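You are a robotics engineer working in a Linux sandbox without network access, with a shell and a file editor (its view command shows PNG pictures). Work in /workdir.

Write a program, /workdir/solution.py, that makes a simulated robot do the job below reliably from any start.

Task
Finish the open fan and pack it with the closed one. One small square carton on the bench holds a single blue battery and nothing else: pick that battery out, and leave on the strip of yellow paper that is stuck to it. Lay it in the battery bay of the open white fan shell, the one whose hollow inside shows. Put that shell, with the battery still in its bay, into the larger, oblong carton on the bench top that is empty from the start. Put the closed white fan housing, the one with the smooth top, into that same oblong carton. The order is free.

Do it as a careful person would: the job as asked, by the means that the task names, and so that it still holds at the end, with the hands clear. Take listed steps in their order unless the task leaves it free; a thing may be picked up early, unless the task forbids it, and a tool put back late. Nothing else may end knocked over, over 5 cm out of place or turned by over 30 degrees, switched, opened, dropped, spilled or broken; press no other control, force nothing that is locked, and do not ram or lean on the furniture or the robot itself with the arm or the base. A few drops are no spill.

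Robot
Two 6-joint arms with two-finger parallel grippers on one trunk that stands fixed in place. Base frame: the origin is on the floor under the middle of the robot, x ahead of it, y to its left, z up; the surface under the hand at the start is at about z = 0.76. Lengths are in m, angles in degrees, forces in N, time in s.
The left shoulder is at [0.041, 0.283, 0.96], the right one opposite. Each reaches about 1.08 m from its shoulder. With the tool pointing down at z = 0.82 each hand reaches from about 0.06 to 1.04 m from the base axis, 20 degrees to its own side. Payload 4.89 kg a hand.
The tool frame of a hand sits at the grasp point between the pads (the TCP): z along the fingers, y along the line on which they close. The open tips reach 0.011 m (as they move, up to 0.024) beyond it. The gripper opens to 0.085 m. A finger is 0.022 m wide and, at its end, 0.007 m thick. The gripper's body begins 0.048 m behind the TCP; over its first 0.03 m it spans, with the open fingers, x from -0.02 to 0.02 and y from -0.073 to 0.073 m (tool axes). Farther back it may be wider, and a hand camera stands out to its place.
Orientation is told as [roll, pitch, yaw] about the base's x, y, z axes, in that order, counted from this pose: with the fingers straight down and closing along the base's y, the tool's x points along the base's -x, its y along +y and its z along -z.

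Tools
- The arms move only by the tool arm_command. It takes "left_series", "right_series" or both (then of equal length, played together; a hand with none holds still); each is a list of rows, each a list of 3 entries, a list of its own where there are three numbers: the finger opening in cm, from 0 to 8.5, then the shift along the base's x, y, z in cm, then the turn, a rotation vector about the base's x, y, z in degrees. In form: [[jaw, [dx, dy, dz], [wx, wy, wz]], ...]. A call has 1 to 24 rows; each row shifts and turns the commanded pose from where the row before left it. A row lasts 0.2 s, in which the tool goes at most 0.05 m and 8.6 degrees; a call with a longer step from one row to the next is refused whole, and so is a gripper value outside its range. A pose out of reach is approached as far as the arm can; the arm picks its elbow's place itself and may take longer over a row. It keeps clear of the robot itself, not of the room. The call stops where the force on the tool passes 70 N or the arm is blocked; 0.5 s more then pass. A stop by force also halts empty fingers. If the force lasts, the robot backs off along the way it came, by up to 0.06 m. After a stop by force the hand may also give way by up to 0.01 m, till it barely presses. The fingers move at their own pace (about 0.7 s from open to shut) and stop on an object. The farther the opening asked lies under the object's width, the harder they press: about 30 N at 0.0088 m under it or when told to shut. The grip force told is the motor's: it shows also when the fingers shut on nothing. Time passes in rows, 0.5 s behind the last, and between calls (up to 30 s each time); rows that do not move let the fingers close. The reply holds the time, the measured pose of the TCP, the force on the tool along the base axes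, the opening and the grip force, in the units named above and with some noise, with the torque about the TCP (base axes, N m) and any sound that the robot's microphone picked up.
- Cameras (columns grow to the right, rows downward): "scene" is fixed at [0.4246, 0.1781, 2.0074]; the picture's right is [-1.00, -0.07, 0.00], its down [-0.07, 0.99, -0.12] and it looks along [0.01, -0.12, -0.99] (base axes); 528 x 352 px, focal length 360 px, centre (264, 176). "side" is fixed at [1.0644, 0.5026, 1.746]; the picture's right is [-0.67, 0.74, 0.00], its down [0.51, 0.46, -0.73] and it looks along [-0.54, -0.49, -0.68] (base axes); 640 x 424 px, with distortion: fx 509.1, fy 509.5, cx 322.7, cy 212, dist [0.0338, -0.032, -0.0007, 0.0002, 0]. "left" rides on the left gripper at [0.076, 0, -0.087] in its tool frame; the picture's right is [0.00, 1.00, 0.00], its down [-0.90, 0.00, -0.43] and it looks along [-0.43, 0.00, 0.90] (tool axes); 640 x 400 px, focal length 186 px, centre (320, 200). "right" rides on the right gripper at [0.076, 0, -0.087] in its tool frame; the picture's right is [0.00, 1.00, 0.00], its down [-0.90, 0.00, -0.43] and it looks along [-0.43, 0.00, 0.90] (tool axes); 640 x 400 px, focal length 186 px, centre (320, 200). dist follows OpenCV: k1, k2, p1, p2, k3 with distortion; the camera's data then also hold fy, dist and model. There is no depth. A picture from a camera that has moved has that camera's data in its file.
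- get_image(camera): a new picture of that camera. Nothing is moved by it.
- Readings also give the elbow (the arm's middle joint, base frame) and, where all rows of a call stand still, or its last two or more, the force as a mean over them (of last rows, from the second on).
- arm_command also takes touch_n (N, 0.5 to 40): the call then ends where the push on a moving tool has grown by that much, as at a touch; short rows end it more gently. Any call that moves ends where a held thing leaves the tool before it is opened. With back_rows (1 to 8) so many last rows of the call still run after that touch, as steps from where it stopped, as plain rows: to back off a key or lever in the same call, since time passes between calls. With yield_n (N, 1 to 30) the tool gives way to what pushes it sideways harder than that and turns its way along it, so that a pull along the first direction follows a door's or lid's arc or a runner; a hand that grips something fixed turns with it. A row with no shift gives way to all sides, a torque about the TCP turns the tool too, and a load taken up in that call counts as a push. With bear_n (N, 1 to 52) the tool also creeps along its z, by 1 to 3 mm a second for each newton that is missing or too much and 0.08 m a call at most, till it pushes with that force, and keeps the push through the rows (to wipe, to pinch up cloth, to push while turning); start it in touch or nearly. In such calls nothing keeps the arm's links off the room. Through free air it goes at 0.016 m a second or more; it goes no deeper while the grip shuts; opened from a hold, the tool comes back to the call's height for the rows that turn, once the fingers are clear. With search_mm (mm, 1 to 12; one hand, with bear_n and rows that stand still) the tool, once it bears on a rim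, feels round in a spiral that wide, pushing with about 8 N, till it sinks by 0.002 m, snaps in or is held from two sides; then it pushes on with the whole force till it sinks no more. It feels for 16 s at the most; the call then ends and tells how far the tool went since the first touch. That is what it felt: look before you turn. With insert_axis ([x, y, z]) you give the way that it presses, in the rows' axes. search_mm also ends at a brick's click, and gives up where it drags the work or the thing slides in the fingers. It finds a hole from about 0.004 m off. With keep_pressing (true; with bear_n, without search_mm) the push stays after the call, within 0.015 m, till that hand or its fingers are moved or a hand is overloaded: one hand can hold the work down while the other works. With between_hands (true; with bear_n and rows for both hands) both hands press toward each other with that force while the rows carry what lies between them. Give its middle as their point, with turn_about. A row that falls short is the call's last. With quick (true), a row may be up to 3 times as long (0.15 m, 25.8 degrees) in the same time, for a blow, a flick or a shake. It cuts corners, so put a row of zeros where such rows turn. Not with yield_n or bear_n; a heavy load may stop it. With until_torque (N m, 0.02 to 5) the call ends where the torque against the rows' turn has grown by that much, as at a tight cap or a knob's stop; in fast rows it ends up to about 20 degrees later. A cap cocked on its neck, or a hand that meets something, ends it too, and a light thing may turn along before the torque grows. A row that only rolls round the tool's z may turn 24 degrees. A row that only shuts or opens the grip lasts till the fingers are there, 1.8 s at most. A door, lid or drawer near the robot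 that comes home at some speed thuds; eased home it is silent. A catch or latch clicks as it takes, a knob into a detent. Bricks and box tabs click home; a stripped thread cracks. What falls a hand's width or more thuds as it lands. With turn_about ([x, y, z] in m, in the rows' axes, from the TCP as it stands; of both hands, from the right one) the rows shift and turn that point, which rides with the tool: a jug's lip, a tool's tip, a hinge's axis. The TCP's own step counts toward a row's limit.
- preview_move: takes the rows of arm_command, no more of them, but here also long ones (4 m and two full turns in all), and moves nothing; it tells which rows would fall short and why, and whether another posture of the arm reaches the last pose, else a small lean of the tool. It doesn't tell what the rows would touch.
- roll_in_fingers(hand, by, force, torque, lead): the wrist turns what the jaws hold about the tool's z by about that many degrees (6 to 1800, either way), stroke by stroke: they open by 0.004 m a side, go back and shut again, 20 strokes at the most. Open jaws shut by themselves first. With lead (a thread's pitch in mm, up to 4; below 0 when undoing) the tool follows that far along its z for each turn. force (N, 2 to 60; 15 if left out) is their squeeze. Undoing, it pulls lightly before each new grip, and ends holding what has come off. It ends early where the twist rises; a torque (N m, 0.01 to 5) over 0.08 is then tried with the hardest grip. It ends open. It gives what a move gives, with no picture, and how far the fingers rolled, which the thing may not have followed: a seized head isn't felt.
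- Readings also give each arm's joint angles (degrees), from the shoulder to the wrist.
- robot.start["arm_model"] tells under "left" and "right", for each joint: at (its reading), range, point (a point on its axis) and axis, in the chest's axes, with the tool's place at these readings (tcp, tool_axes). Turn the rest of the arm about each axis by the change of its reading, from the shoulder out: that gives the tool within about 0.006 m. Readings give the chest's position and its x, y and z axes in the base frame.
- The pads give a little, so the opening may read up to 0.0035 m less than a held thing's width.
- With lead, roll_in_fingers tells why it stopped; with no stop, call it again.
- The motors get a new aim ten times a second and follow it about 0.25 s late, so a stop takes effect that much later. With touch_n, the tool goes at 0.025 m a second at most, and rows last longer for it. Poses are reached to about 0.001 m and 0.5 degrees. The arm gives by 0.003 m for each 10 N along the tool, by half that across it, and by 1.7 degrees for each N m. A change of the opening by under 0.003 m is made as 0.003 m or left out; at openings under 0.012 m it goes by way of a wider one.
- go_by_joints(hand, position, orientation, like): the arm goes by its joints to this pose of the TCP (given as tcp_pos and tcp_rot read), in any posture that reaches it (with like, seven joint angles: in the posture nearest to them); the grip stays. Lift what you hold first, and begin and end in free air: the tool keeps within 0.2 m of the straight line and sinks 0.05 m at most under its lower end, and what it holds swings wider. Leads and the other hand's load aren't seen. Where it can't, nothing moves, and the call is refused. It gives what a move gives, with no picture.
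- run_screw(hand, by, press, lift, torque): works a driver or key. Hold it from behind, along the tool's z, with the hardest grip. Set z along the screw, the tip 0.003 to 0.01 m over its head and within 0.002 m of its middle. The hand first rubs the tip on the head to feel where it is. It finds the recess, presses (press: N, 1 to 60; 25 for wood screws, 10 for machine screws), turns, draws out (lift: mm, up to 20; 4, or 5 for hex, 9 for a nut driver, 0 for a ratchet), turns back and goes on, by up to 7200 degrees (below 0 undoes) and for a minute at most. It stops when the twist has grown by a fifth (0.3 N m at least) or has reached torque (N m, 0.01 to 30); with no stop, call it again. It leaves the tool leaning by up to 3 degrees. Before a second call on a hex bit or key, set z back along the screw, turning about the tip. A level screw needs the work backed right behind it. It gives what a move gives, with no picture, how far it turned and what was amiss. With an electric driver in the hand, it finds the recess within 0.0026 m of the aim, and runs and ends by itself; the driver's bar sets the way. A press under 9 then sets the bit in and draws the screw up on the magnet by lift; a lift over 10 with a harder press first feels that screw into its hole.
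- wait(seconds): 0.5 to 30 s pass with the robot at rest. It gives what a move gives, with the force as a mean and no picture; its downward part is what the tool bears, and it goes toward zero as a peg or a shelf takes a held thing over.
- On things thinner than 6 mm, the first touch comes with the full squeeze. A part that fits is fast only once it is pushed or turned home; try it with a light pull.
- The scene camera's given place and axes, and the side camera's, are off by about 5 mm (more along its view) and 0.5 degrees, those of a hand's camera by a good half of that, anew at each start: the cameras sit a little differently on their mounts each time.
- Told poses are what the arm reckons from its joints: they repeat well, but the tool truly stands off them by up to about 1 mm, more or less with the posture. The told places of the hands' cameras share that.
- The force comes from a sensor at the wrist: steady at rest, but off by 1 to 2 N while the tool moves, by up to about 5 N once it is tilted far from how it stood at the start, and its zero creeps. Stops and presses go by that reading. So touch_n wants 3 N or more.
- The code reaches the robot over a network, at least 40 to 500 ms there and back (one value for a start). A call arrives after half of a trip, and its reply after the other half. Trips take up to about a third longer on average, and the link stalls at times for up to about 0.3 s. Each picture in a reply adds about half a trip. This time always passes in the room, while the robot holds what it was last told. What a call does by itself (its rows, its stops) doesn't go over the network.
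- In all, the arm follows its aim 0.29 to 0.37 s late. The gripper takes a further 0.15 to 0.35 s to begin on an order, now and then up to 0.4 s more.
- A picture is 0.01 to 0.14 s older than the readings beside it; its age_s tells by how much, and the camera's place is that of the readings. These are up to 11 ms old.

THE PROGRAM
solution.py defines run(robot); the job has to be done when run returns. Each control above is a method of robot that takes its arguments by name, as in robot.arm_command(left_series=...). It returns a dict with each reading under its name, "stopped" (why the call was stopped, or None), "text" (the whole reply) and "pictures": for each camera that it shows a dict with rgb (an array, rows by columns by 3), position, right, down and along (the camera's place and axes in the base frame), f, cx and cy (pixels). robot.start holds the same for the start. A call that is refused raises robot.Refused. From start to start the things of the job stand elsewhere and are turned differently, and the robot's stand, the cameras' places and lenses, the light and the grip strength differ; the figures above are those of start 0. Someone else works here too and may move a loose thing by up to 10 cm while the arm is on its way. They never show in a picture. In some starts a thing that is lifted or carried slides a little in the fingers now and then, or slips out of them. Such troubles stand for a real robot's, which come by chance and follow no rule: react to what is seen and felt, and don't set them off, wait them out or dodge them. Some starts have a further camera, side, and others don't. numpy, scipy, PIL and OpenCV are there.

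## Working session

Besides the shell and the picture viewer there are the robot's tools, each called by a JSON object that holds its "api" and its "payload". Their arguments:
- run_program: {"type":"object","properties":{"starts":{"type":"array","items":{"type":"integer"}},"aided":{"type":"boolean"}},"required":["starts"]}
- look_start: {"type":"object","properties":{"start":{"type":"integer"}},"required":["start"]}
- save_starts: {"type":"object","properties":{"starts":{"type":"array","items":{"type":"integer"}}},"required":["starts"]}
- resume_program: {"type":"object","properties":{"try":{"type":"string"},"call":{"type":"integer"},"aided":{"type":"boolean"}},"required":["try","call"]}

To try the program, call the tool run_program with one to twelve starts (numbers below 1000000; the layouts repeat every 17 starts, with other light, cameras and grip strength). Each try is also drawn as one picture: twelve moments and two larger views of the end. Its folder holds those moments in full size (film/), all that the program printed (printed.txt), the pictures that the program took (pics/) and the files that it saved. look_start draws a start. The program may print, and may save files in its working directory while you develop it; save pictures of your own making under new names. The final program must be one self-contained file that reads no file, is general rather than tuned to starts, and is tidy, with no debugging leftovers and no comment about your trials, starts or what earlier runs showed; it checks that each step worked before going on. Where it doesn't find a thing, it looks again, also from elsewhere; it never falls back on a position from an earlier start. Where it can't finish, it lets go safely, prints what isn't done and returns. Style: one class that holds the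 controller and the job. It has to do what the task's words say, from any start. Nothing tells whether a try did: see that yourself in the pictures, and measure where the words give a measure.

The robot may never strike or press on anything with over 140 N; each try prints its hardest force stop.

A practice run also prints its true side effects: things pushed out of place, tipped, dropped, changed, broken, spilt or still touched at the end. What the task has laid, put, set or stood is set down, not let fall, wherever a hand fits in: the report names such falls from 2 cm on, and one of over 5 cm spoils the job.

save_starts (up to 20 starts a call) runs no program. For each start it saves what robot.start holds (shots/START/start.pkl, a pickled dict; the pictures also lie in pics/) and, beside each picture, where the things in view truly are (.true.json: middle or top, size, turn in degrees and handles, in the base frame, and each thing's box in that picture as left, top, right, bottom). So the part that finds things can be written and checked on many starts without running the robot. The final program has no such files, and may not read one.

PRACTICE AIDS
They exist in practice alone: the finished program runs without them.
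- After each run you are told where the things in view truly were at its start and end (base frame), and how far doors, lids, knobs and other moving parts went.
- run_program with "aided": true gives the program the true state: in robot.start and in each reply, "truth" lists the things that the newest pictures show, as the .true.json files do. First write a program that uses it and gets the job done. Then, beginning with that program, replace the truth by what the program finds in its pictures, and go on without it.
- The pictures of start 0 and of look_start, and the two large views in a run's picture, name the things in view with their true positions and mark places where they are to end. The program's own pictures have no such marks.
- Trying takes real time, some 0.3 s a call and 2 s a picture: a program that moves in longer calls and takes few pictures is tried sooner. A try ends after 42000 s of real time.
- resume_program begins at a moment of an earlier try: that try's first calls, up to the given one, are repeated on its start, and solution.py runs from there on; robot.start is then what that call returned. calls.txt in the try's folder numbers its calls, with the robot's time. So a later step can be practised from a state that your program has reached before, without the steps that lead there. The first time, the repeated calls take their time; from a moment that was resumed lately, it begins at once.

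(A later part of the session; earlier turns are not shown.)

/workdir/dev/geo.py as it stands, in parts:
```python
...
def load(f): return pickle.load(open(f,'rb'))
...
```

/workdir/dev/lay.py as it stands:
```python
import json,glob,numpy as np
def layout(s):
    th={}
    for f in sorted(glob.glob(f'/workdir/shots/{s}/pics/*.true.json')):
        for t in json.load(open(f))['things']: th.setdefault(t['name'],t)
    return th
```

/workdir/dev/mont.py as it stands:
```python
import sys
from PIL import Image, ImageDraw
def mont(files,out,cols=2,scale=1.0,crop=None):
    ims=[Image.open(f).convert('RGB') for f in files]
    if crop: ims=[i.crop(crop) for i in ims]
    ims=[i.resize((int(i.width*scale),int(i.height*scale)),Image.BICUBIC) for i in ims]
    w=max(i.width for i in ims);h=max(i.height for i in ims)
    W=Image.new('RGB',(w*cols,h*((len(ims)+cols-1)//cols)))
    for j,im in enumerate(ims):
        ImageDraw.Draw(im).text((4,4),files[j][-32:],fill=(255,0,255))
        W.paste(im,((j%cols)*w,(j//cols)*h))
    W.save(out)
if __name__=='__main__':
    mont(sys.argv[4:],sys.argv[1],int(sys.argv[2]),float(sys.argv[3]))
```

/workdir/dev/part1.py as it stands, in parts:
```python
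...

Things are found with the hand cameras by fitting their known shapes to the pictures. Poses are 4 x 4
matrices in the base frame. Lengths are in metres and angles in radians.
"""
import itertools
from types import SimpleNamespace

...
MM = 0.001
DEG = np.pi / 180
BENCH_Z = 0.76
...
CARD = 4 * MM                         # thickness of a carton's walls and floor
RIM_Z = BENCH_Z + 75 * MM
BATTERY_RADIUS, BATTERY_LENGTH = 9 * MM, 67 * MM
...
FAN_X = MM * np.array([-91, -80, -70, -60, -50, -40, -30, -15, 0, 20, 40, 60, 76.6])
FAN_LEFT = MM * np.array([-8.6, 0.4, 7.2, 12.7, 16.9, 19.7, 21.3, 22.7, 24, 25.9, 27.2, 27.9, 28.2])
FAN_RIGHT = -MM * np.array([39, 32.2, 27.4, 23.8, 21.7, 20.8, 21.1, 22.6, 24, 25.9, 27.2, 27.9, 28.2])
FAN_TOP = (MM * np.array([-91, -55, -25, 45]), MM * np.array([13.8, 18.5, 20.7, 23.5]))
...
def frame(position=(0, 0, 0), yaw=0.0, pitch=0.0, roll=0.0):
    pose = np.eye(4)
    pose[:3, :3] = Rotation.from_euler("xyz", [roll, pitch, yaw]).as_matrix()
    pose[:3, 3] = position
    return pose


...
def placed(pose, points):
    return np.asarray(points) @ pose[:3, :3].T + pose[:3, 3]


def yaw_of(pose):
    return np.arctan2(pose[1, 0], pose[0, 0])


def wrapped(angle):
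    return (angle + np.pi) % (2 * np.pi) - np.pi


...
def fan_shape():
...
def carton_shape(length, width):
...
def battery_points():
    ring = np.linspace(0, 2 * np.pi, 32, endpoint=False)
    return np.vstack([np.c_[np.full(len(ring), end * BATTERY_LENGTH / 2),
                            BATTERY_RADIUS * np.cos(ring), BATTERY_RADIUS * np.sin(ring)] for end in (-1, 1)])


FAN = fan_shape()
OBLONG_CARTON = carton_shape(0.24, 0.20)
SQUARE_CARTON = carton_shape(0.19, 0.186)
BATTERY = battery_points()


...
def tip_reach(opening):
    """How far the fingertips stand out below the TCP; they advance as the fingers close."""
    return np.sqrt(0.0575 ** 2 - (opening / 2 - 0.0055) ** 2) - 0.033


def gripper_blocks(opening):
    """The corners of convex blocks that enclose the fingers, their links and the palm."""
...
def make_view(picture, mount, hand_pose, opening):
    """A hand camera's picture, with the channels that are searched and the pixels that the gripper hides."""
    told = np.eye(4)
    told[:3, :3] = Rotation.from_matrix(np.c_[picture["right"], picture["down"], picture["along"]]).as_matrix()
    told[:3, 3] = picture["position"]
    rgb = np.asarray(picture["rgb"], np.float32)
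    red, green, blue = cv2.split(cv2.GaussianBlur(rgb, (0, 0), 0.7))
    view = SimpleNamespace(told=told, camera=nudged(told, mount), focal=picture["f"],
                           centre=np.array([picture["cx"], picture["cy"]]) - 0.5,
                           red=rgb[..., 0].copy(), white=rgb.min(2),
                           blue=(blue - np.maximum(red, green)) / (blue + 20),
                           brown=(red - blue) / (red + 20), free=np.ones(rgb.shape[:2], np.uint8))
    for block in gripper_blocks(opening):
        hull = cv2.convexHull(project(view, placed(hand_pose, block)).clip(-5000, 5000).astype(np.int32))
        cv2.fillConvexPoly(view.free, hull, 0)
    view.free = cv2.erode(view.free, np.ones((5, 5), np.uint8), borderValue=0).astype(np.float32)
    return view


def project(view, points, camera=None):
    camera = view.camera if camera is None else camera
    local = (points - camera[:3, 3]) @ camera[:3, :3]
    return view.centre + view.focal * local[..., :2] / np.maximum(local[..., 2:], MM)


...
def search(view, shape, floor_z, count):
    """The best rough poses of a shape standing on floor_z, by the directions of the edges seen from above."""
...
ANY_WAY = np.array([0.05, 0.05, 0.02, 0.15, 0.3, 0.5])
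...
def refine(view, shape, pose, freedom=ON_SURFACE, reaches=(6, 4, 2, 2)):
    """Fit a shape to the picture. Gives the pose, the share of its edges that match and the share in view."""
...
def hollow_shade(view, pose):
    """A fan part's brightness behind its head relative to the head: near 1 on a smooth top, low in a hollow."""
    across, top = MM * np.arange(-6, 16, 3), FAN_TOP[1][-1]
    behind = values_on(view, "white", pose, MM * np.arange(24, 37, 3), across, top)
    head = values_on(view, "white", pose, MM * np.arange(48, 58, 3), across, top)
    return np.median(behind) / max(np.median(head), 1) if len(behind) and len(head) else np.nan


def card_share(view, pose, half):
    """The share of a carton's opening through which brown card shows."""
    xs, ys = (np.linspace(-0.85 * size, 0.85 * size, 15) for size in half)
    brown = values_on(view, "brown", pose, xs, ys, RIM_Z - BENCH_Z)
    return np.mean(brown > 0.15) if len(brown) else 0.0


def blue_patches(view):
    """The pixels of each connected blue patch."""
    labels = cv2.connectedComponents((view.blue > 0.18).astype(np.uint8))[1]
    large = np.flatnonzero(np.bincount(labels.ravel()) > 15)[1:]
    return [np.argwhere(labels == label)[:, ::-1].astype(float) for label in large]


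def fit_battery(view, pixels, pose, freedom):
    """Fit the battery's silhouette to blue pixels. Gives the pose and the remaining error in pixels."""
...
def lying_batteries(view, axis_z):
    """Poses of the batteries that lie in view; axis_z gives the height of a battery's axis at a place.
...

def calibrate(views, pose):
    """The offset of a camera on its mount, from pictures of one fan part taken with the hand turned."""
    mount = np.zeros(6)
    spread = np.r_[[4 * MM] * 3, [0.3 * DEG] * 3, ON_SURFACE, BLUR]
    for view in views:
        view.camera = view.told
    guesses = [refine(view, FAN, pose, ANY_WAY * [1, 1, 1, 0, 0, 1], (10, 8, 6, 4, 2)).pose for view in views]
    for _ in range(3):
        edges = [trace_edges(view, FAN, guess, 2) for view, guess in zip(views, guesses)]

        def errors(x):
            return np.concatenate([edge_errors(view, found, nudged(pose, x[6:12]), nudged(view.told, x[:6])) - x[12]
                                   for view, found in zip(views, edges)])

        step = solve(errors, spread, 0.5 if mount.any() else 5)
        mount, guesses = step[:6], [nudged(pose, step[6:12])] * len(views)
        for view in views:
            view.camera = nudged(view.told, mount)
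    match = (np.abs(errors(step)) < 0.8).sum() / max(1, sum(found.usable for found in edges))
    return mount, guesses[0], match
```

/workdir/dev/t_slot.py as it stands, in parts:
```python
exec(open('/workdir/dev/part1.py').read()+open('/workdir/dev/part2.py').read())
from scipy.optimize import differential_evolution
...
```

View /workdir/start0/pics/000_side.png

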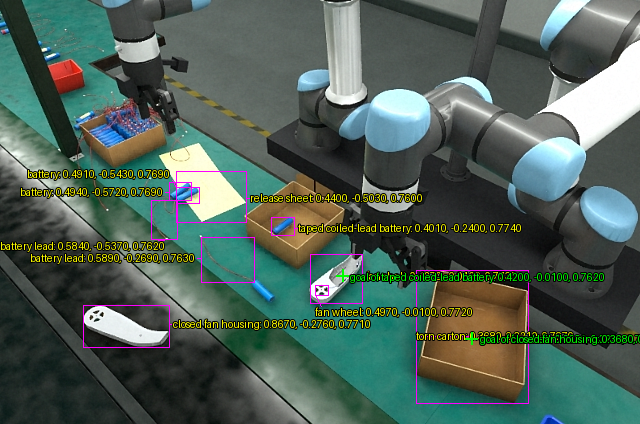

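```bash
cd /workdir && python3 dev/mont.py dev/t1.png 3 0.8 runs/004_start0/{b6,s0,s2,s4,s5,h1,h3,h5,hh1}.png && sed -n 30,200p runs/004_start0/solution.py && cat runs/004_start0/printed.txt | cut -c1-200 | head -70
```

```text
    for t in r['truth']:
        if t['name'] in ns: print('   T',t['name'][-14:],t.get('centre',t.get('top')),t.get('yaw'),t.get('tilt'),t.get('foot_top_z')); o=t
    return o
def hold(x,h,jaw,n=5):
    x.jaw[h]=jaw
    x.st=x.r.arm_command(**{h+'_series':[[jaw,[0,0,0],[0,0,0]]]*n})
    print('jaw',jaw,x.st[h+'_gripper_width'],x.st[h+'_grasp_force'],x.st[h+'_mean force'],x.st[h+'_ft_torque'],x.st[h+'_tcp_pos'],x.st['stopped'])
B='taped coiled-lead battery';S='fan shell';H='closed fan housing';C='torn carton'
def run(robot):
    x=X(robot)
    x.move('right',[0.5,-0.15,0.95],[0,0,90])
    x.move('right',[0.5,-0.05,0.95],[0,-70,90])
    x.move('left',[0.5,0.1,1.12],[0,0,90])
    x.move('left',[0.5,0.06,1.03],[0,30,90])
    for j in (8.5,6,3,1.8):
        hold(x,'right',j); x.snap('left',f'g_{j}'); pickle.dump(x.st,open(f'gs_{j}.pkl','wb'))
    x.move('left',[0.5,0.2,1.1],[0,0,0])
    x.move('left',[0.25,0.7,1.1],[0,0,0])
    x.move('right',[0.45,-0.2,0.98],[0,0,0])
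    x.move('right',[0.401,-0.24,0.9],[0,0,0],jaw=2.8)
    x.move('right',[0.401,-0.24,0.774-0.005+tip(0.018)],[0,0,0],touch_n=5)
    hold(x,'right',1.0)
    x.move('right',[0.401,-0.24,0.89],[0,0,0])
    x.move('right',[0.418,-0.01,0.89],[0,0,0])
    x.move('right',[0.418,-0.01,0.82],[0,0,0])
    x.move('right',[0.418,-0.01,0.785],[0,0,0],touch_n=3); show(x,B,S)
    x.move('right',x.pose('right')[0]+[0,0,0.003])
    hold(x,'right',2.3); show(x,B,S)
    x.move('right',[0.418,-0.01,0.85],[0,0,0]); x.snap('right','b6'); show(x,B,S)
    hold(x,'right',6.4)
    x.move('right',[0.43,-0.01,0.767+tip(0.05)],[0,0,0],touch_n=5); x.snap('right','s0')
    hold(x,'right',4.3); x.snap('right','s1'); show(x,B,S)
    x.move('right',[0.43,-0.01,0.89],[0,0,0]); x.snap('right','s2'); show(x,B,S);hold(x,'right',4.3)
    a=np.radians(24); ex=np.array([np.cos(a),np.sin(a)]); ey=np.array([-np.sin(a),np.cos(a)]); c=np.array([0.368,0.321])
    p=c+0.031*ey+0.003*ex
    x.move('right',[*p,0.89],[0,0,24]); x.snap('right','s3'); show(x,B,S); print(x.st['right_joint angles'])
    x.move('right',[*p,0.785],[0,0,24],touch_n=3); x.snap('right','s4'); show(x,B,S,C)
    hold(x,'right',5.6); show(x,B,S,C)
    x.move('right',[*p,0.92],[0,0,24]); x.snap('right','s5'); show(x,B,S,C)
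    x.move('right',[0.6,0.0,0.92],[0,0,0],jaw=7)
    for k in range(2):
        t=show(x,H); yw=t['yaw']
        a=np.radians(yw); ex=np.array([np.cos(a),np.sin(a)]); ey=np.array([-np.sin(a),np.cos(a)]); h=np.array(t['centre'][:2])+0.006*ey+0.003*ex
        x.move('right',[*h,0.85],[0,0,yw]); x.snap('right',f'hh{k}')
    x.move('right',[*h,0.765+tip(0.05)],[0,0,yw],touch_n=5); x.snap('right','h0')
    hold(x,'right',4.3); x.snap('right','h1'); show(x,H)
    x.move('right',[*h,0.89],[0,0,yw]); x.snap('right','h2'); show(x,H)
    hold(x,'right',4.3)
    a=np.radians(24); ex=np.array([np.cos(a),np.sin(a)]); ey=np.array([-np.sin(a),np.cos(a)])
    p=c-0.037*ey+0.003*ex
    x.move('right',[*p,0.89],[0,0,24]); x.snap('right','h3'); show(x,H)
    x.move('right',[*p,0.785],[0,0,24],touch_n=3); x.snap('right','h4'); show(x,B,S,H,C)
    hold(x,'right',5.5); show(x,H)
    x.move('right',[*p,0.92],[0,0,24]); x.snap('right','h5'); show(x,B,S,H,C)
mv r [0.5001, -0.1499, 0.9498] 90.0 0.0851 0.1 
mv r [0.5008, -0.0498, 0.9499] 90.2 0.0851 0.0 
mv l [0.4999, 0.0993, 1.1198] 90.0 0.0851 0.1 
mv l [0.5, 0.0609, 1.0308] 90.0 0.0851 0.1 
jaw 8.5 0.0851 0.1 [1.33, -2.09, 0.55] [0.06, 0.19, 0.25] [0.5006, -0.0499, 0.9497] None
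jaw 6 0.0604 0.1 [1.32, -2.08, 0.51] [0.09, 0.18, 0.22] [0.5006, -0.0499, 0.9497] None
jaw 3 0.0304 0.2 [1.32, -2.08, 0.49] [0.11, 0.18, 0.24] [0.5006, -0.0499, 0.9497] None
jaw 1.8 0.0182 0.1 [1.34, -2.1, 0.48] [0.07, 0.18, 0.23] [0.5006, -0.0499, 0.9497] None
mv l [0.4997, 0.2003, 1.1008] -0.3 0.0851 0.0 
mv l [0.2497, 0.6991, 1.099] 0.2 0.0851 0.1 
mv r [0.45, -0.2, 0.9812] 0.0 0.0182 0.1 
mv r [0.4003, -0.2398, 0.8992] 0.0 0.0285 0.1 
mv r [0.401, -0.2395, 0.7939] 0.0 0.0285 0.0 
jaw 1.0 0.0179 25.3 [-0.4, -0.03, -0.14] [0.01, -0.08, 0.0] [0.401, -0.2394, 0.7939] None
mv r [0.4015, -0.2405, 0.8902] 0.0 0.0179 25.3 
mv r [0.4177, -0.0094, 0.8894] 0.0 0.0179 25.9 
mv r [0.4184, -0.0106, 0.8207] 0.0 0.0179 25.2 
mv r [0.418, -0.0102, 0.7987] 0.0 0.0179 25.1 stopped in row 1 (right hand): the force on the tool changed by as muc
   T d-lead battery [0.418, -0.01, 0.779] 0.0 0 [0.769, 0.788]
   T fan shell [0.428, -0.016, 0.773] 0.0 0 [0.76, 0.786]
mv r [0.4179, -0.0103, 0.8015] 0.0 0.0179 25.3 
jaw 2.3 0.0224 0.0 [-0.42, 0.42, -0.32] [-0.09, -0.05, 0.0] [0.4179, -0.0102, 0.8016] None
   T d-lead battery [0.418, -0.01, 0.782] 0.0 0 [0.772, 0.792]
   T fan shell [0.427, -0.016, 0.776] 0.0 0 [0.762, 0.789]
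mv r [0.4173, -0.0104, 0.8499] 0.0 0.0224 0.0 
   T d-lead battery [0.418, -0.01, 0.831] 0.0 0 [0.821, 0.84]
   T fan shell [0.427, -0.016, 0.824] 0.0 1 [0.811, 0.838]
jaw 6.4 0.0642 0.1 [-0.15, -0.08, -0.93] [0.04, 0.02, 0.0] [0.4173, -0.0101, 0.8505] None
mv r [0.4286, -0.0101, 0.797] 0.0 0.0642 0.3 stopped in row 2 (right hand): the force on the tool changed by as muc
jaw 4.3 0.0437 0.2 [-0.52, -0.85, 1.02] [0.01, -0.05, 0.02] [0.4286, -0.0103, 0.7975] None
   T d-lead battery [0.407, -0.025, 0.771] 6.0 91 [0.762, 0.78]
   T fan shell [0.428, -0.031, 0.773] 6.0 0 [0.76, 0.786]
mv r [0.4303, -0.0101, 0.8901] 0.0 0.0433 0.1 
   T d-lead battery [0.407, -0.026, 0.771] 6.0 90 [0.762, 0.78]
   T fan shell [0.428, -0.031, 0.773] 6.0 0 [0.76, 0.786]
jaw 4.3 0.0433 0.0 [0.04, -0.3, -0.75] [0.05, 0.0, -0.01] [0.4301, -0.0101, 0.8897] None
mv r [0.3577, 0.3511, 0.8891] 24.2 0.0433 0.0 
   T d-lead battery [0.407, -0.026, 0.771] 6.0 90 [0.762, 0.78]
   T fan shell [0.428, -0.031, 0.773] 6.0 0 [0.76, 0.786]
[59.5, 51.9, 0.0, 51.5, 103.4, 89.9, 35.4]
mv r [0.3583, 0.3509, 0.7861] 24.1 0.0437 0.1 stopped in row 3 (right hand): the force on the tool changed by as muc
   T d-lead battery [0.407, -0.026, 0.771] 6.0 90 [0.762, 0.78]
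   T fan shell [0.428, -0.031, 0.773] 6.0 0 [0.76, 0.786]
   T torn carton [0.368, 0.321, 0.797] 114.0 0 [0.76, 0.835]
jaw 5.6 0.0562 0.0 [-0.42, 0.18, 0.12] [-0.03, -0.09, 0.01] [0.3582, 0.3508, 0.7861] None
   T d-lead battery [0.407, -0.026, 0.771] 6.0 90 [0.762, 0.78]
   T fan shell [0.428, -0.031, 0.773] 6.0 0 [0.76, 0.786]
   T torn carton [0.368, 0.321, 0.797] 114.0 0 [0.76, 0.835]
mv r [0.3586, 0.3501, 0.9201] 24.1 0.0562 0.1 
   T d-lead battery [0.407, -0.026, 0.771] 6.0 90 [0.762, 0.78]
   T fan shell [0.428, -0.031, 0.773] 6.0 0 [0.76, 0.786]
   T torn carton [0.368, 0.321, 0.797] 114.0 0 [0.76, 0.835]
mv r [0.5999, 0.0004, 0.9202] 0.0 0.0703 0.1 
   T ed fan housing [0.867, -0.276, 0.771] -73.0 0 [0.758, 0.783]
mv r [0.8737, -0.2783, 0.8503] -73.1 0.0703 0.1 
   T ed fan housing [0.867, -0.276, 0.771] -73.0 0 [0.758, 0.783]
mv r [0.8733, -0.277, 0.8502] -73.0 0.0703 0.1 
mv r [0.8735, -0.2771, 0.7852] -72.9 0.0703 0.1 
jaw 4.3 0.0505 17.2 [-0.17, 0.14, 0.27] [-0.04, 0.0, 0.01] [0.8735, -0.2771, 0.7853] None
   T ed fan housing [0.867, -0.276, 0.771] -73.0 0 [0.758, 0.783]
mv r [0.8739, -0.2771, 0.8904] -73.0 0.0505 17.7 
   T ed fan housing [0.868, -0.276, 0.875] -73.0 0 [0.862, 0.888]
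jaw 4.3 0.0505 17.9 [-0.19, -0.26, -1.38] [0.05, -0.05, 0.0] [0.8738, -0.277, 0.8902] None
mv r [0.3851, 0.2895, 0.8901] 24.3 0.0505 17.6 
   T ed fan housing [0.385, 0.283, 0.876] 24.0 0 [0.862, 0.889]
mv r [0.386, 0.2886, 0.7924] 24.2 0.0505 17.4 stopped in row 3 (right hand): the force on the tool changed by as muc
   T d-lead battery [0.407, -0.026, 0.771] 6.0 90 [0.762, 0.78]
   T fan shell [0.428, -0.031, 0.773] 6.0 0 [0.76, 0.786]
   T torn carton [0.368, 0.321, 0.797] 114.0 0 [0.76, 0.835]
   T ed fan housing [0.386, 0.283, 0.778] 24.0 1 [0.765, 0.791]
```

View /workdir/dev/t1.png

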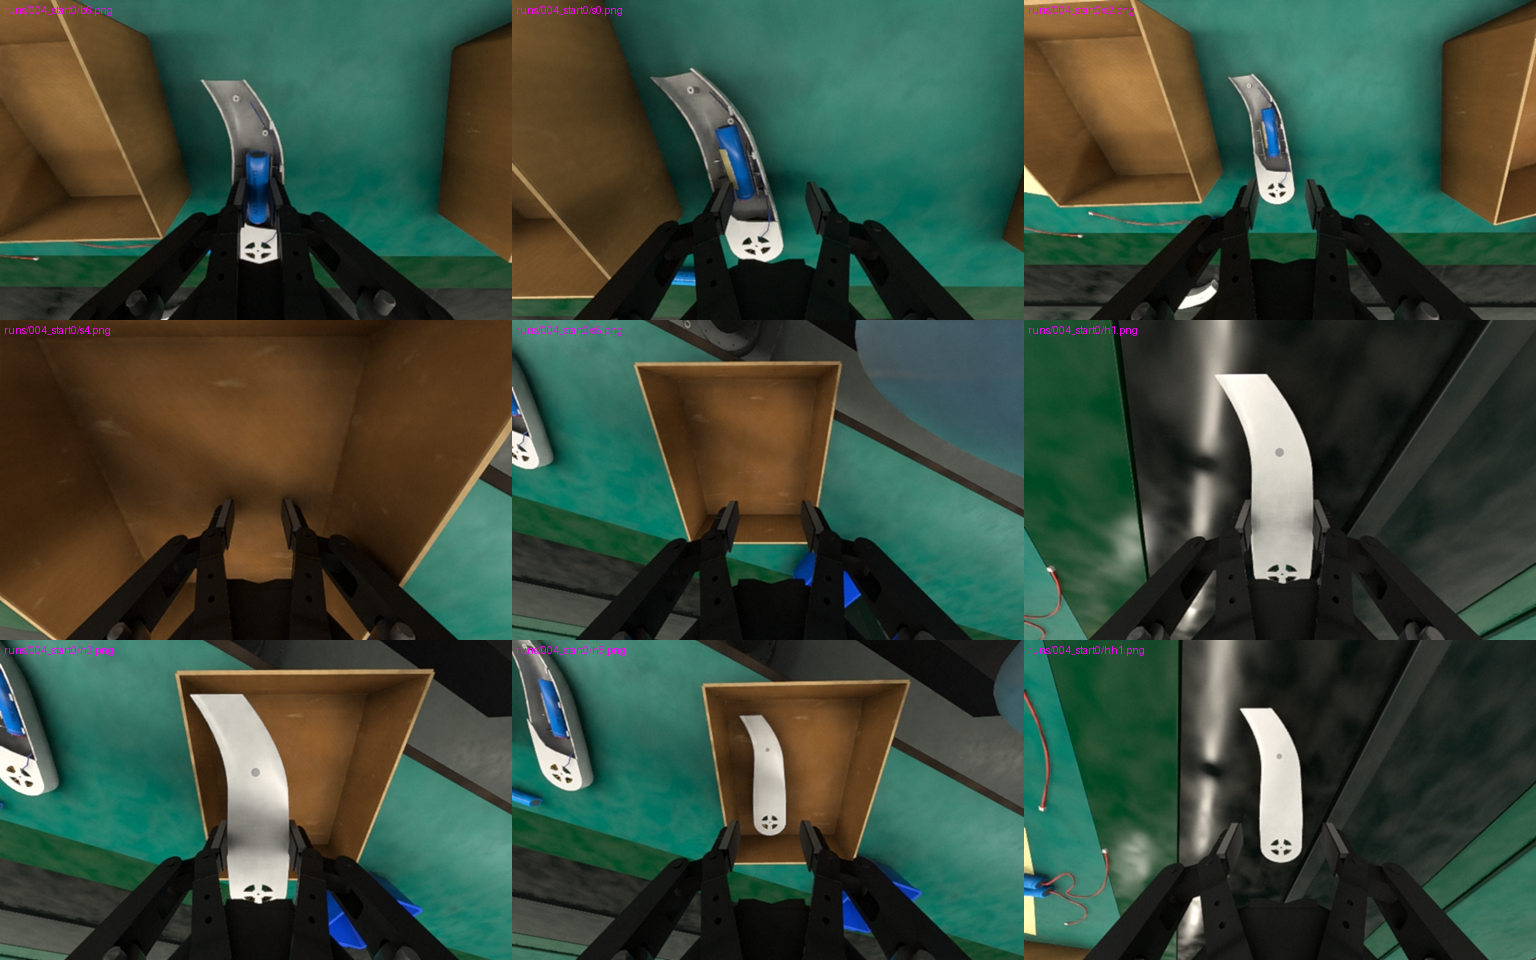

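```bash
cd /workdir && python3 -c "
import pickle,numpy as np,sys
sys.path.insert(0,'dev')
from geo import load
from lay import layout
d=load('shots/0/start.pkl')
m=d['arm_model']['right']
print({k:(v if k!='joints' else '') for k,v in m.items()} if isinstance(m,dict) else m)
for j in m.get('joints',[]): print(j)
for s in range(17):
    L=layout(s); f=lambda n:(np.round(L[n]['centre'],3).tolist(),L[n]['yaw']) if n in L else None
    print(s,f('fan shell'),f('torn carton'),f('closed fan housing'))
"
```

```text
{'at': [-9.19, 6.12, 0.0, 82.28, 88.51, 90.14, -9.2], 'range': [[-170.0, 170.0], [-95.0, 112.0], [0.0, 0.0], [2.0, 164.0], [-66.0, 273.0], [-170.0, 170.0], [-175.0, 175.0]], 'point': [[0.06, -0.42, 0.0], [0.082, -0.2838, 0.0], [0.082, -0.2838, 0.0], [0.1059, -0.4203, 0.4226], [0.4927, -0.4829, 0.4335], [0.513, -0.3575, 0.4335], [0.6118, -0.3737, 0.3336]], 'axis': [[0.0, 0.0, 1.0], [0.1596, 0.9872, 0.0], [0.0, 0.0, 0.0], [0.1596, 0.9872, 0.0], [-0.1596, -0.9872, 0.0], [-0.9872, 0.1596, -0.0018], [0.0013, -0.0027, -1.0]], 'slides': [False, False, False, False, False, False, False], 'tcp': [0.612, -0.3741, 0.1916], 'tool_axes': [[-1.0, -0.0002, -0.0013], [-0.0002, 1.0, -0.0027], [0.0013, -0.0027, -1.0]]}
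0 ([0.427, -0.016, 0.773], 0.0) ([0.368, 0.321, 0.797], 114.0) ([0.867, -0.276, 0.771], -73.0)
1 ([0.427, -0.016, 0.773], 0.0) ([0.486, 0.206, 0.797], -173.0) ([0.688, -0.148, 0.772], 57.0)
2 ([0.427, -0.016, 0.773], 0.0) ([0.425, 0.295, 0.797], 142.0) ([0.695, -0.522, 0.772], -116.0)
3 ([0.427, -0.016, 0.773], 0.0) ([0.451, 0.159, 0.797], -97.0) ([0.684, -0.137, 0.772], -133.0)
4 ([0.428, -0.016, 0.773], 0.0) ([0.37, 0.349, 0.797], 72.0) ([0.805, -0.165, 0.772], -3.0)
5 ([0.477, -0.066, 0.773], 0.0) ([0.423, 0.126, 0.797], -109.0) ([0.855, -0.554, 0.772], -4.0)
6 ([0.427, -0.016, 0.773], 0.0) ([0.523, 0.377, 0.797], 86.0) ([0.772, -0.137, 0.771], 92.0)
7 ([0.427, -0.066, 0.773], 0.0) ([0.346, 0.169, 0.797], -17.0) ([0.804, -0.647, 0.772], -44.0)
8 ([0.428, -0.016, 0.773], 0.0) ([0.398, 0.179, 0.797], 178.0) ([0.814, -0.51, 0.772], 29.0)
9 ([0.378, -0.016, 0.773], 0.0) ([0.349, 0.335, 0.797], 69.0) ([0.756, -0.514, 0.772], -155.0)
10 ([0.428, -0.066, 0.773], 0.0) ([0.437, 0.132, 0.797], 124.0) ([0.8, -0.261, 0.772], -46.0)
11 ([0.427, -0.066, 0.773], 0.0) ([0.355, 0.202, 0.797], 44.0) ([0.806, -0.461, 0.771], 110.0)
12 ([0.428, -0.066, 0.773], 0.0) ([0.426, 0.231, 0.797], -107.0) ([0.806, -0.359, 0.772], 8.0)
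13 ([0.377, -0.016, 0.773], 0.0) ([0.444, 0.338, 0.797], -36.0) ([0.771, -0.34, 0.771], 98.0)
14 ([0.428, -0.066, 0.773], 0.0) ([0.445, 0.172, 0.797], -30.0) ([0.701, -0.513, 0.772], -76.0)
15 ([0.427, -0.016, 0.773], 0.0) ([0.356, 0.34, 0.797], -73.0) ([0.828, -0.209, 0.771], -66.0)
16 ([0.477, -0.066, 0.773], 0.0) ([0.408, 0.185, 0.797], 146.0) ([0.875, -0.213, 0.771], -81.0)
```

```bash
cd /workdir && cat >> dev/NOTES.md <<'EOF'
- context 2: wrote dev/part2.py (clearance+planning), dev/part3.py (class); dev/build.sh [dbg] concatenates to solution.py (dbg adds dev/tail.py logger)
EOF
python3 - <<'EOF'
import re
s=open('/workdir/dev/part1.py').read()
s=s.replace('''FAN = fan_shape()
OBLONG_CARTON = carton_shape(0.24, 0.20)
SQUARE_CARTON = carton_shape(0.19, 0.186)
BATTERY = battery_points()
''','''FAN = fan_shape()
BATTERY = battery_points()
CARTONS = {"oblong carton": carton_shape(0.24, 0.20), "square carton": carton_shape(0.19, 0.186)}
SHAPES = {"shell": FAN, "housing": FAN, **CARTONS}
''')
s=s.replace('''def yaw_of(pose):
    return np.arctan2(pose[1, 0], pose[0, 0])
''','''def in_frame(pose, points):
    return (np.asarray(points) - pose[:3, 3]) @ pose[:3, :3]


def yaw_of(pose):
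    return np.arctan2(pose[1, 0], pose[0, 0])


def tilt_of(pose):
    return np.arccos(min(pose[2, 2], 1.0))


def apart(pose, other):
    """The level distance between two poses."""
    return np.linalg.norm(pose[:2, 3] - other[:2, 3])
''')
s=s.replace("import itertools\n","import functools\nimport itertools\n")
open('/workdir/dev/part1.py','w').write(s)
EOF
cat > dev/part2.py <<'EOF'


# --------------------------------------------------------------------------------------------- clearance
# An obstacle is a function that gives the signed distance of points from a thing.

def fan_distance_map():
    corners = FAN.outline.astype(np.float32)
    steps = np.arange(-0.16, 0.16, 2 * MM)
    return np.array([[-cv2.pointPolygonTest(corners, (x, y), True) for x in steps] for y in steps])


FAN_DISTANCE = fan_distance_map()


def fan_obstacle(pose):
    def distance(points):
        local = in_frame(pose, points)
        cells = (local[..., :2] + 0.16) / (2 * MM)
        beside = map_coordinates(FAN_DISTANCE, [cells[..., 1], cells[..., 0]], order=1, mode="nearest")
        return np.maximum(beside, local[..., 2] - FAN_TOP[1][-1])
    return distance


def beyond_walls(name, pose, points):
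    """The signed distance of points from the outer faces of a carton's walls, negative within them."""
    excess = np.abs(in_frame(pose, points)[..., :2]) - CARTONS[name].half
    return np.linalg.norm(excess.clip(0), axis=-1) + excess.max(-1).clip(None, 0)


def carton_obstacle(name, pose, from_inside):
    def distance(points):
        beyond = beyond_walls(name, pose, points)
        return np.maximum(-beyond - CARD if from_inside else beyond, points[..., 2] - RIM_Z)
    return distance


@functools.lru_cache
def gripper_points(opening):
    """Points on the edges of the gripper's lower part and on the underside of its camera."""
    points = [np.array([(x, y, 0.072) for x in (-0.1, -0.08, -0.06, -0.04) for y in (-0.025, 0, 0.025)])]
    for block in gripper_blocks(opening)[:8]:
        profile = block[::2, 1:]
        for start, end in zip(profile, np.roll(profile, -1, 0)):
            line = np.linspace(start, end, int(np.linalg.norm(end - start) / (5 * MM)) + 1, endpoint=False)
            points += [np.c_[np.full(len(line), x), line] for x in (block[0, 0], 0, block[1, 0])]
    return np.vstack(points)


def clearance(poses, points, obstacles):
    """For each pose, the least distance of the points that it carries from the obstacles."""
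    poses = np.asarray(poses)
    moved = points @ poses[:, :3, :3].transpose(0, 2, 1) + poses[:, None, :3, 3]
    return np.min([np.ones(len(poses))] + [obstacle(moved).min(1) for obstacle in obstacles], 0)


def poses_around(pose, shifts, turns):
    return np.array([pose @ frame((x, y, 0), yaw) for x in shifts for y in shifts for yaw in turns])


def roomiest_near(guesses, points, obstacles):
    """The pose close to one of the guesses that keeps the points farthest from the obstacles."""
    for step in (3.0, 1.0):
        spread = step * np.arange(-2, 3)
        poses = np.vstack([poses_around(guess, spread * MM, 0.8 * spread * DEG) for guess in guesses])
        guesses = [poses[np.argmax(clearance(poses, points, obstacles))]]
    return guesses[0]


# ------------------------------------------------------------------------------------------ arms and grips

SIDES = {"right": -1, "left": 1}
MAX_STRETCH, MAX_TWIST = 0.81, 165 * DEG
FULLY_OPEN = 85 * MM
SQUEEZE = 8 * MM                      # the jaws are told to close this much under a held thing's width
LEEWAY = 5 * MM                       # and open this much over it to let go


def arm_posture(hand, pose):
    """How far the arm stretches for a pose of the hand, and by how much its wrist is twisted there."""
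    x, y, z = placed(pose, (0, 0, 0.242)) - (0.06, 0.42 * SIDES[hand], 0.96)
    radius = max(np.hypot(x, y), 0.13)
    untwisted = np.arctan2(y, x) + SIDES[hand] * np.arcsin(0.127 / radius)
    return np.hypot(np.sqrt(radius ** 2 - 0.127 ** 2) - 0.1, z), wrapped(yaw_of(pose) - untwisted), untwisted


def reaches(hand, pose):
    stretch, twist, _ = arm_posture(hand, pose)
    return stretch <= MAX_STRETCH and abs(twist) <= MAX_TWIST


def drawn_in(hand, pose):
    """The pose, shifted toward the shoulder and turned back as far as the arm needs it."""
    while arm_posture(hand, pose)[0] > MAX_STRETCH:
        toward = np.array([0.06, 0.42 * SIDES[hand]]) - pose[:2, 3]
        pose = frame((*5 * MM * toward / np.linalg.norm(toward), 0)) @ pose
    twist = arm_posture(hand, pose)[1]
    return pose @ frame(yaw=np.clip(twist, -MAX_TWIST, MAX_TWIST) - twist)


def fan_grips():
    """Ways to take a fan part across its width: the hand's pose on the part, and how much less it is liked."""
    grips = []
    for x, yaw, pitch, roll, play in itertools.product(MM * np.arange(-20, 51, 10), (0, np.pi),
                                                       DEG * np.arange(-24, 25, 12), DEG * np.array([0, -7, 7]),
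                                                       MM * np.array([20, 14, 9])):
        under_pads = x + MM * np.array([-11, 0, 11])
        left, right = np.interp(under_pads, FAN_X, FAN_LEFT).max(), np.interp(under_pads, FAN_X, FAN_RIGHT).min()
        tips = frame((x, (left + right) / 2, MM * (6 + 7 * abs(pitch) + 20 * abs(roll))), yaw, pitch, roll)
        cost = 0.05 * abs(x - 10 * MM) + 0.15 * (20 * MM - play) + MM * (6 * abs(pitch) + 30 * abs(roll))
        grips.append(SimpleNamespace(pose=tips @ frame((0, 0, tip_reach(left - right))), width=left - right,
                                     opening=left - right + play, cost=cost))
    return grips


def battery_grips():
    """Ways to take the battery across its middle, with the fingertips just under its axis."""
    width = 2 * BATTERY_RADIUS
    return [SimpleNamespace(pose=frame(yaw=yaw, roll=roll) @ frame((0, 0, tip_reach(width) - 5 * MM)), width=width,
                            opening=width + play, cost=0.3 * (10 * MM - play) + 15 * MM * abs(roll))
            for yaw in (0, np.pi) for roll in DEG * np.arange(-10, 11, 5) for play in MM * np.array([10, 7])]


FAN_GRIPS, BATTERY_GRIPS = fan_grips(), battery_grips()
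FAN_BODY = np.c_[FAN.outline, np.zeros(len(FAN.outline))]

# Two fan parts and the fingers round them have most room head to tail, slanting across the oblong carton.
SLOTS = [frame((0, 0, CARD), turn) @ frame((-39 * MM, -10 * MM, 0), 120 * DEG) for turn in (0, np.pi)]
EOF
cat > dev/part3.py <<'EOF'


# --------------------------------------------------------------------------------------------------- job

TRAVEL_Z = RIM_Z + 28 * MM            # the fingers and their load cross the bench at this height
POISE = frame((0, 0, 28 * MM))        # a last approach begins this far back along the fingers
SURVEY = [(0.46, -0.22), (0.46, 0.16), (0.78, -0.35), (0.76, -0.05), (0.72, -0.62), (0.42, 0.40), (0.72, 0.28),
          (0.40, -0.50), (0.30, 0.0)]
SURVEY_Z = 1.10
MATCH = 0.75                          # share of a shape's edges that have to show in a picture
ROOMY = 8 * MM                        # more clearance than this isn't worth a less liked grip
SEAT = frame((-3 * MM, 0, 11 * MM))   # the battery's pose in the shell
MAX_SETBACKS = 12


class FanPacker:
    """Drives the arms, keeps track of the things and does the job. A step that fails raises RuntimeError."""

    def __init__(self, robot):
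        self.robot = robot
        self.readings = robot.start
        self.hand = "left"            # the hand at work; the other one waits beside the bench
        self.opening = FULLY_OPEN
        self.mounts = {}              # calibrated offsets of the hand cameras
        self.poses = {}               # where each thing was last seen
        self.other_batteries = []
        self.free_spot = None         # where the shell lay on the bench
        self.load = None
        self.done = {"battery": False, "shell": False, "housing": False}

    # ------------------------------------------------------------------------------------------- the job

    def work(self):
        for _ in range(MAX_SETBACKS):
            try:
                self.finish_job()
                break
            except (RuntimeError, self.robot.Refused) as setback:
                print(f"Setback: {setback}.")
        try:
            self.withdraw()
        except (RuntimeError, self.robot.Refused) as setback:
            print(f"Setback while withdrawing: {setback}.")
        goals = {"battery": "the battery isn't in the shell's bay", "shell": "the shell isn't in the oblong carton",
                 "housing": "the housing isn't in the oblong carton"}
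        missing = [goals[name] for name, done in self.done.items() if not done]
        print(f"Not done: {'; '.join(missing)}." if missing else "Done: the fan is finished and packed.")

    def finish_job(self):
        """Move one thing after the other, and look at the results before each, till nothing is left to do."""
        self.look_around([name for name in SHAPES if name not in self.poses])
        for _ in range(8):
            if not self.load:
                name = self.next_thing()
                if name is None:
                    return
                self.pick(name)
            if self.load.name == "battery":
                self.lay_battery()
            else:
                self.pack_part()
        raise RuntimeError("things don't stay where they are put")

    def next_thing(self):
        """Look at how far the job is. Gives the thing to move next, freshly located, or None at the end."""
        self.find("oblong carton")
        view = self.find("shell")
        self.done["battery"], self.done["shell"] = self.battery_seated(view), self.packed("shell")
        if not self.done["battery"]:
            if "battery" not in self.poses:
                self.spot(self.find("square carton"), "battery")
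            self.find("battery")
            return "battery"
        if not self.done["shell"]:
            return "shell"
        self.find("housing")
        self.done["housing"] = self.packed("housing")
        return None if self.done["housing"] else "housing"

    def battery_seated(self, view):
        seat = self.poses["shell"] @ SEAT
        for pose in lying_batteries(view, self.battery_z):
            along, across, _ = np.abs(in_frame(seat, pose[:3, 3]))
            if along < 15 * MM and across < 6 * MM and abs(pose[:3, 0] @ seat[:3, 1]) < 0.2:
                self.poses["battery"] = pose
                return True
        return False

    def packed(self, name):
        """Whether a fan part lies flat and wholly within the oblong carton."""
        pose = self.poses[name]
        beyond = beyond_walls("oblong carton", self.poses["oblong carton"], placed(pose, FAN_BODY))
        return beyond.max() < 0 and pose[2, 3] < BENCH_Z + CARD + 12 * MM

    def pick(self, name):
        hand, grip = self.choose_grip(name, SIDES)
        if hand != self.hand:
            self.use(hand)
            self.find(name)
            hand, grip = self.choose_grip(name, [self.hand])
        self.opening = grip.opening
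        self.travel(self.raised(self.poses[name] @ grip.pose @ POISE))
        self.lower(self.poses[name] @ grip.pose @ POISE)
        if name != "battery":
            self.confirm(name)
        self.lower(self.poses[name] @ grip.pose)
        self.set_opening(grip.width - SQUEEZE)
        if not self.gripping() or abs(self.reading("gripper_width") - grip.width) > 6 * MM:
            self.set_opening(grip.opening)
            raise RuntimeError(f"the fingers didn't get hold of the {name}")
        self.load = SimpleNamespace(name=name, pose=np.linalg.inv(grip.pose), width=grip.width,
                                    origin=self.poses[name])
        if name == "shell" and self.free_spot is None:
            self.free_spot = self.poses[name]
        self.done[name] = False
        self.rise()

    def lay_battery(self):
        """Let go of the battery as deep in the bay as the fingers go without wedging in the shell."""
        self.find("shell")
        self.travel(self.raised(self.release_pose()))
        self.lower(frame((0, 0, 20 * MM)) @ self.release_pose())
        self.confirm("shell")
        self.lower(self.release_pose(), spare=4 * MM)
        self.let_go()

    def pack_part(self):
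        """Set the held fan part down in the oblong carton, or where another grip can take it on."""
        for _ in range(4):
            carton = self.poses["oblong carton"]
            goal = self.place_in_carton(self.load.name, np.linalg.inv(self.load.pose), self.load.width)
            view = self.look(drawn_in(self.hand, self.raised(self.holding_at(goal))))
            if not self.spot(view, "oblong carton"):
                self.look_around(["oblong carton"])
            elif apart(carton, self.poses["oblong carton"]) < 15 * MM:
                break
        else:
            raise RuntimeError("the oblong carton doesn't stay in its place")
        for name in {"shell", "housing"} - {self.load.name}:
            if self.inside("oblong carton", self.poses[name]):
                self.spot(view, name)
        self.set_down([self.place_in_carton(self.load.name, np.linalg.inv(self.load.pose), self.load.width),
                       self.free_spot, self.free_spot @ frame(yaw=np.pi), self.load.origin])

    def set_down(self, places):
        """Lower the load till it touches, at the first of these places that is free and in reach, and let go."""
        points = self.carried_points(np.linalg.inv(self.load.pose), self.load.width)
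        for place in places:
            goal = self.holding_at(place)
            room = clearance([place], points, self.obstacles(place, self.load.name))[0]
            if room > -3 * MM and self.gets_to(self.hand, goal):
                self.travel(self.raised(goal))
                self.lower(frame((0, 0, 5 * MM)) @ goal)
                self.move(frame((0, 0, -5 * MM)) @ goal, pace=1.2 * MM, touch=3)
                self.let_go()
                return
        raise RuntimeError(f"there is no free place in reach for the {self.load.name}")

    def let_go(self):
        name, width = self.load.name, self.load.width
        self.unload()
        self.set_opening(width + LEEWAY)
        if self.gripping():
            raise RuntimeError(f"the fingers don't come free of the {name}")
        self.rise()

    def withdraw(self):
        """Put back what is still held and take the hand out of the way."""
        if self.load:
            self.travel(self.raised(self.holding_at(self.load.origin)))
            self.move(self.holding_at(self.load.origin), pace=5 * MM, touch=4)
            self.let_go()
        self.park()

    # ------------------------------------------------------------------------------------------ planning

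    def inside(self, carton, pose):
        return carton in self.poses and beyond_walls(carton, self.poses[carton], pose[:3, 3]) < 0

    def floor_z(self, pose):
        return BENCH_Z + CARD * any(self.inside(carton, pose) for carton in CARTONS)

    def battery_z(self, point):
        """The height of the axis of a battery that lies at this point."""
        return self.floor_z(frame(point)) + BATTERY_RADIUS + MM

    def obstacles(self, place, *ignored):
        """What stands in the way of a hand that works at this place."""
        return [carton_obstacle(name, pose, self.inside(name, place)) if name in CARTONS else fan_obstacle(pose)
                for name, pose in self.poses.items() if name in SHAPES and name not in ignored]

    @staticmethod
    def carried_points(grip_pose, width):
        """Points of a fan part and of the gripper that lets go of it, in the part's frame."""
        return np.vstack([FAN_BODY, placed(grip_pose, gripper_points(width + LEEWAY))])

    def holding_at(self, place):
        """The hand's pose that has the load at this place."""
        return place @ np.linalg.inv(self.load.pose)

    def raised(self, pose):
        """The hand's pose at the height where the fingers and their load pass over the cartons."""
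        points = gripper_points(self.opening)
        if self.load:
            points = np.vstack([points, placed(self.load.pose, BATTERY if self.load.name == "battery" else FAN_BODY)])
        return frame((0, 0, TRAVEL_Z - placed(pose, points)[:, 2].min())) @ pose

    def gets_to(self, hand, pose):
        return reaches(hand, pose) and reaches(hand, self.raised(pose))

    def choose_grip(self, name, hands):
        """The hand and the grip that leave most room, both where the thing lies and where it is to go."""
        pose = self.poses[name]
        grips = BATTERY_GRIPS if name == "battery" else FAN_GRIPS
        usual = min(grips, key=lambda grip: grip.cost)
        if name == "battery":
            goal, at_goal = self.poses["shell"] @ SEAT, []
        else:
            goal = self.place_in_carton(name, usual.pose, usual.width)
            at_goal = self.obstacles(goal, name)
        at_start = self.obstacles(pose, name)
        options = []
        for grip in grips:
            room = clearance([pose @ grip.pose], gripper_points(grip.opening), at_start)[0]
            room_at_goal = clearance([goal @ grip.pose], gripper_points(grip.width + LEEWAY), at_goal)[0]
            worth = min(room, ROOMY) + 0.5 * min(room_at_goal, ROOMY) - grip.cost
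            for hand in hands:
                if room > -5 * MM and self.gets_to(hand, pose @ grip.pose):
                    detour = 0 if self.gets_to(hand, goal @ grip.pose) else 8 * MM
                    twist = max(abs(arm_posture(hand, place @ grip.pose)[1]) for place in (pose, goal))
                    options.append((worth - detour - 2 * MM * (hand != self.hand) - 0.3 * MM * twist, hand, grip))
        if not options:
            raise RuntimeError(f"no hand can get at the {name}")
        return max(options, key=lambda option: option[0])[1:]

    def place_in_carton(self, name, grip_pose, width):
        """The best pose for a fan part in the oblong carton, beside the other part or beside room kept for it."""
        carton = self.poses["oblong carton"]
        points = self.carried_points(grip_pose, width)
        obstacles = self.obstacles(carton, name)
        if self.inside("oblong carton", self.poses["housing" if name == "shell" else "shell"]):
            poses = poses_around(carton @ frame((0, 0, CARD)), MM * np.arange(-60, 61, 12), DEG * np.arange(0, 360, 10))
            guesses = poses[np.argsort(-clearance(poses, points[::3], obstacles))[:6]]
            return roomiest_near([*guesses, *(carton @ SLOTS)], points, obstacles)
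        near, far = sorted(carton @ SLOTS, key=lambda slot: arm_posture("right", slot)[0])
        return roomiest_near([far], points, obstacles + [fan_obstacle(near)])

    def release_pose(self):
        """The hand's pose that holds the battery level over its seat, with the fingertips at the shell's rim."""
        shell = self.poses["shell"]
        points = gripper_points(self.load.width + LEEWAY)
        poses = [self.holding_at(shell @ SEAT @ frame(yaw=yaw, roll=roll))
                 for yaw in (0, np.pi) for roll in DEG * np.arange(-20, 21, 5)]
        poses = [frame((0, 0, shell[2, 3] + 19 * MM - placed(pose, points)[:, 2].min())) @ pose for pose in poses]
        poses = [pose for pose in poses if self.gets_to(self.hand, pose)]
        if not poses:
            raise RuntimeError("the shell is out of this hand's reach")
        room = clearance(poses, points, self.obstacles(shell, "shell")).clip(None, 3 * MM)
        cost = [30 * MM * tilt_of(pose) + 0.3 * MM * abs(arm_posture(self.hand, pose)[1]) for pose in poses]
        return poses[np.argmax(room - cost)]

    # ------------------------------------------------------------------------------------------- looking

    def find(self, name):
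        """Locate a thing from right above it, searching where it has gone. Gives that close picture."""
        for _ in range(4):
            if name in self.poses:
                expected = self.poses[name]
                view = self.look_from(self.viewpoints(name))
                if self.spot(view, name):
                    if apart(expected, self.poses[name]) < 20 * MM:
                        return view
                    continue
            self.look_around([name])
        raise RuntimeError(f"the {name} can't be made out from close by")

    def viewpoints(self, name):
        """Poses of the hand from which its camera sees a thing whole and nearly from straight above."""
        pose = self.poses[name]
        if name in CARTONS:
            z, ahead, turns = 0.97, 0.015, np.arange(4) * np.pi / 2
        else:
            z, ahead, turns = 0.89, 0.06 if name == "battery" else 0.04, (0, np.pi)
        z = max(z, pose[2, 3] + 0.12)
        return [frame((*pose[:2, 3], z), yaw_of(pose) + turn) @ frame((ahead, 0, 0)) for turn in turns]

    def look_around(self, names):
        """Look from high up, first where the things were and then over the whole bench, till all are seen."""
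        spots = [self.poses[name][:2, 3] for name in names if name in self.poses] + SURVEY
        for yaw, z in ((0, SURVEY_Z), (50 * DEG, SURVEY_Z - 0.1)):
            for spot in spots:
                if not names:
                    return
                view = self.look_from([frame((*spot, z), yaw)])
                names = [name for name in names if not self.spot(view, name)]
        if names:
            raise RuntimeError(f"nowhere to be seen: the {', the '.join(names)}")

    def look_from(self, viewpoints):
        """A picture from the easiest of these poses, by the other hand if this one is free and falls far short."""
        def effort(hand, pose):
            return apart(pose, drawn_in(hand, pose)) + 0.01 * abs(arm_posture(hand, pose)[1])

        if not self.load:
            self.use(min(SIDES, key=lambda hand: min(effort(hand, pose) for pose in viewpoints)
                         + 0.08 * (hand != self.hand)))
            self.opening = FULLY_OPEN
        return self.look(drawn_in(self.hand, min(viewpoints, key=lambda pose: effort(self.hand, pose))))

    def look(self, pose=None):
        """A picture by the hand's camera. It also shows how the load sits in the fingers."""
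        if pose is not None:
            self.travel(pose)
        picture = self.robot.get_image(camera=self.hand)["pictures"][self.hand]
        view = make_view(picture, self.mounts.get(self.hand, np.zeros(6)), self.hand_pose(),
                         self.reading("gripper_width"))
        if self.load:
            self.measure_load(view)
        return view

    def measure_load(self, view):
        hand = self.hand_pose()
        expected = hand @ self.load.pose
        if self.load.name == "battery":
            pose, points = held_battery(view, expected), BATTERY
        else:
            pose, points = held_fan(view, expected), FAN.points
        if pose is not None:
            self.load.pose = np.linalg.inv(hand) @ pose
        hide(view, placed(hand @ self.load.pose, points))

    def confirm(self, name):
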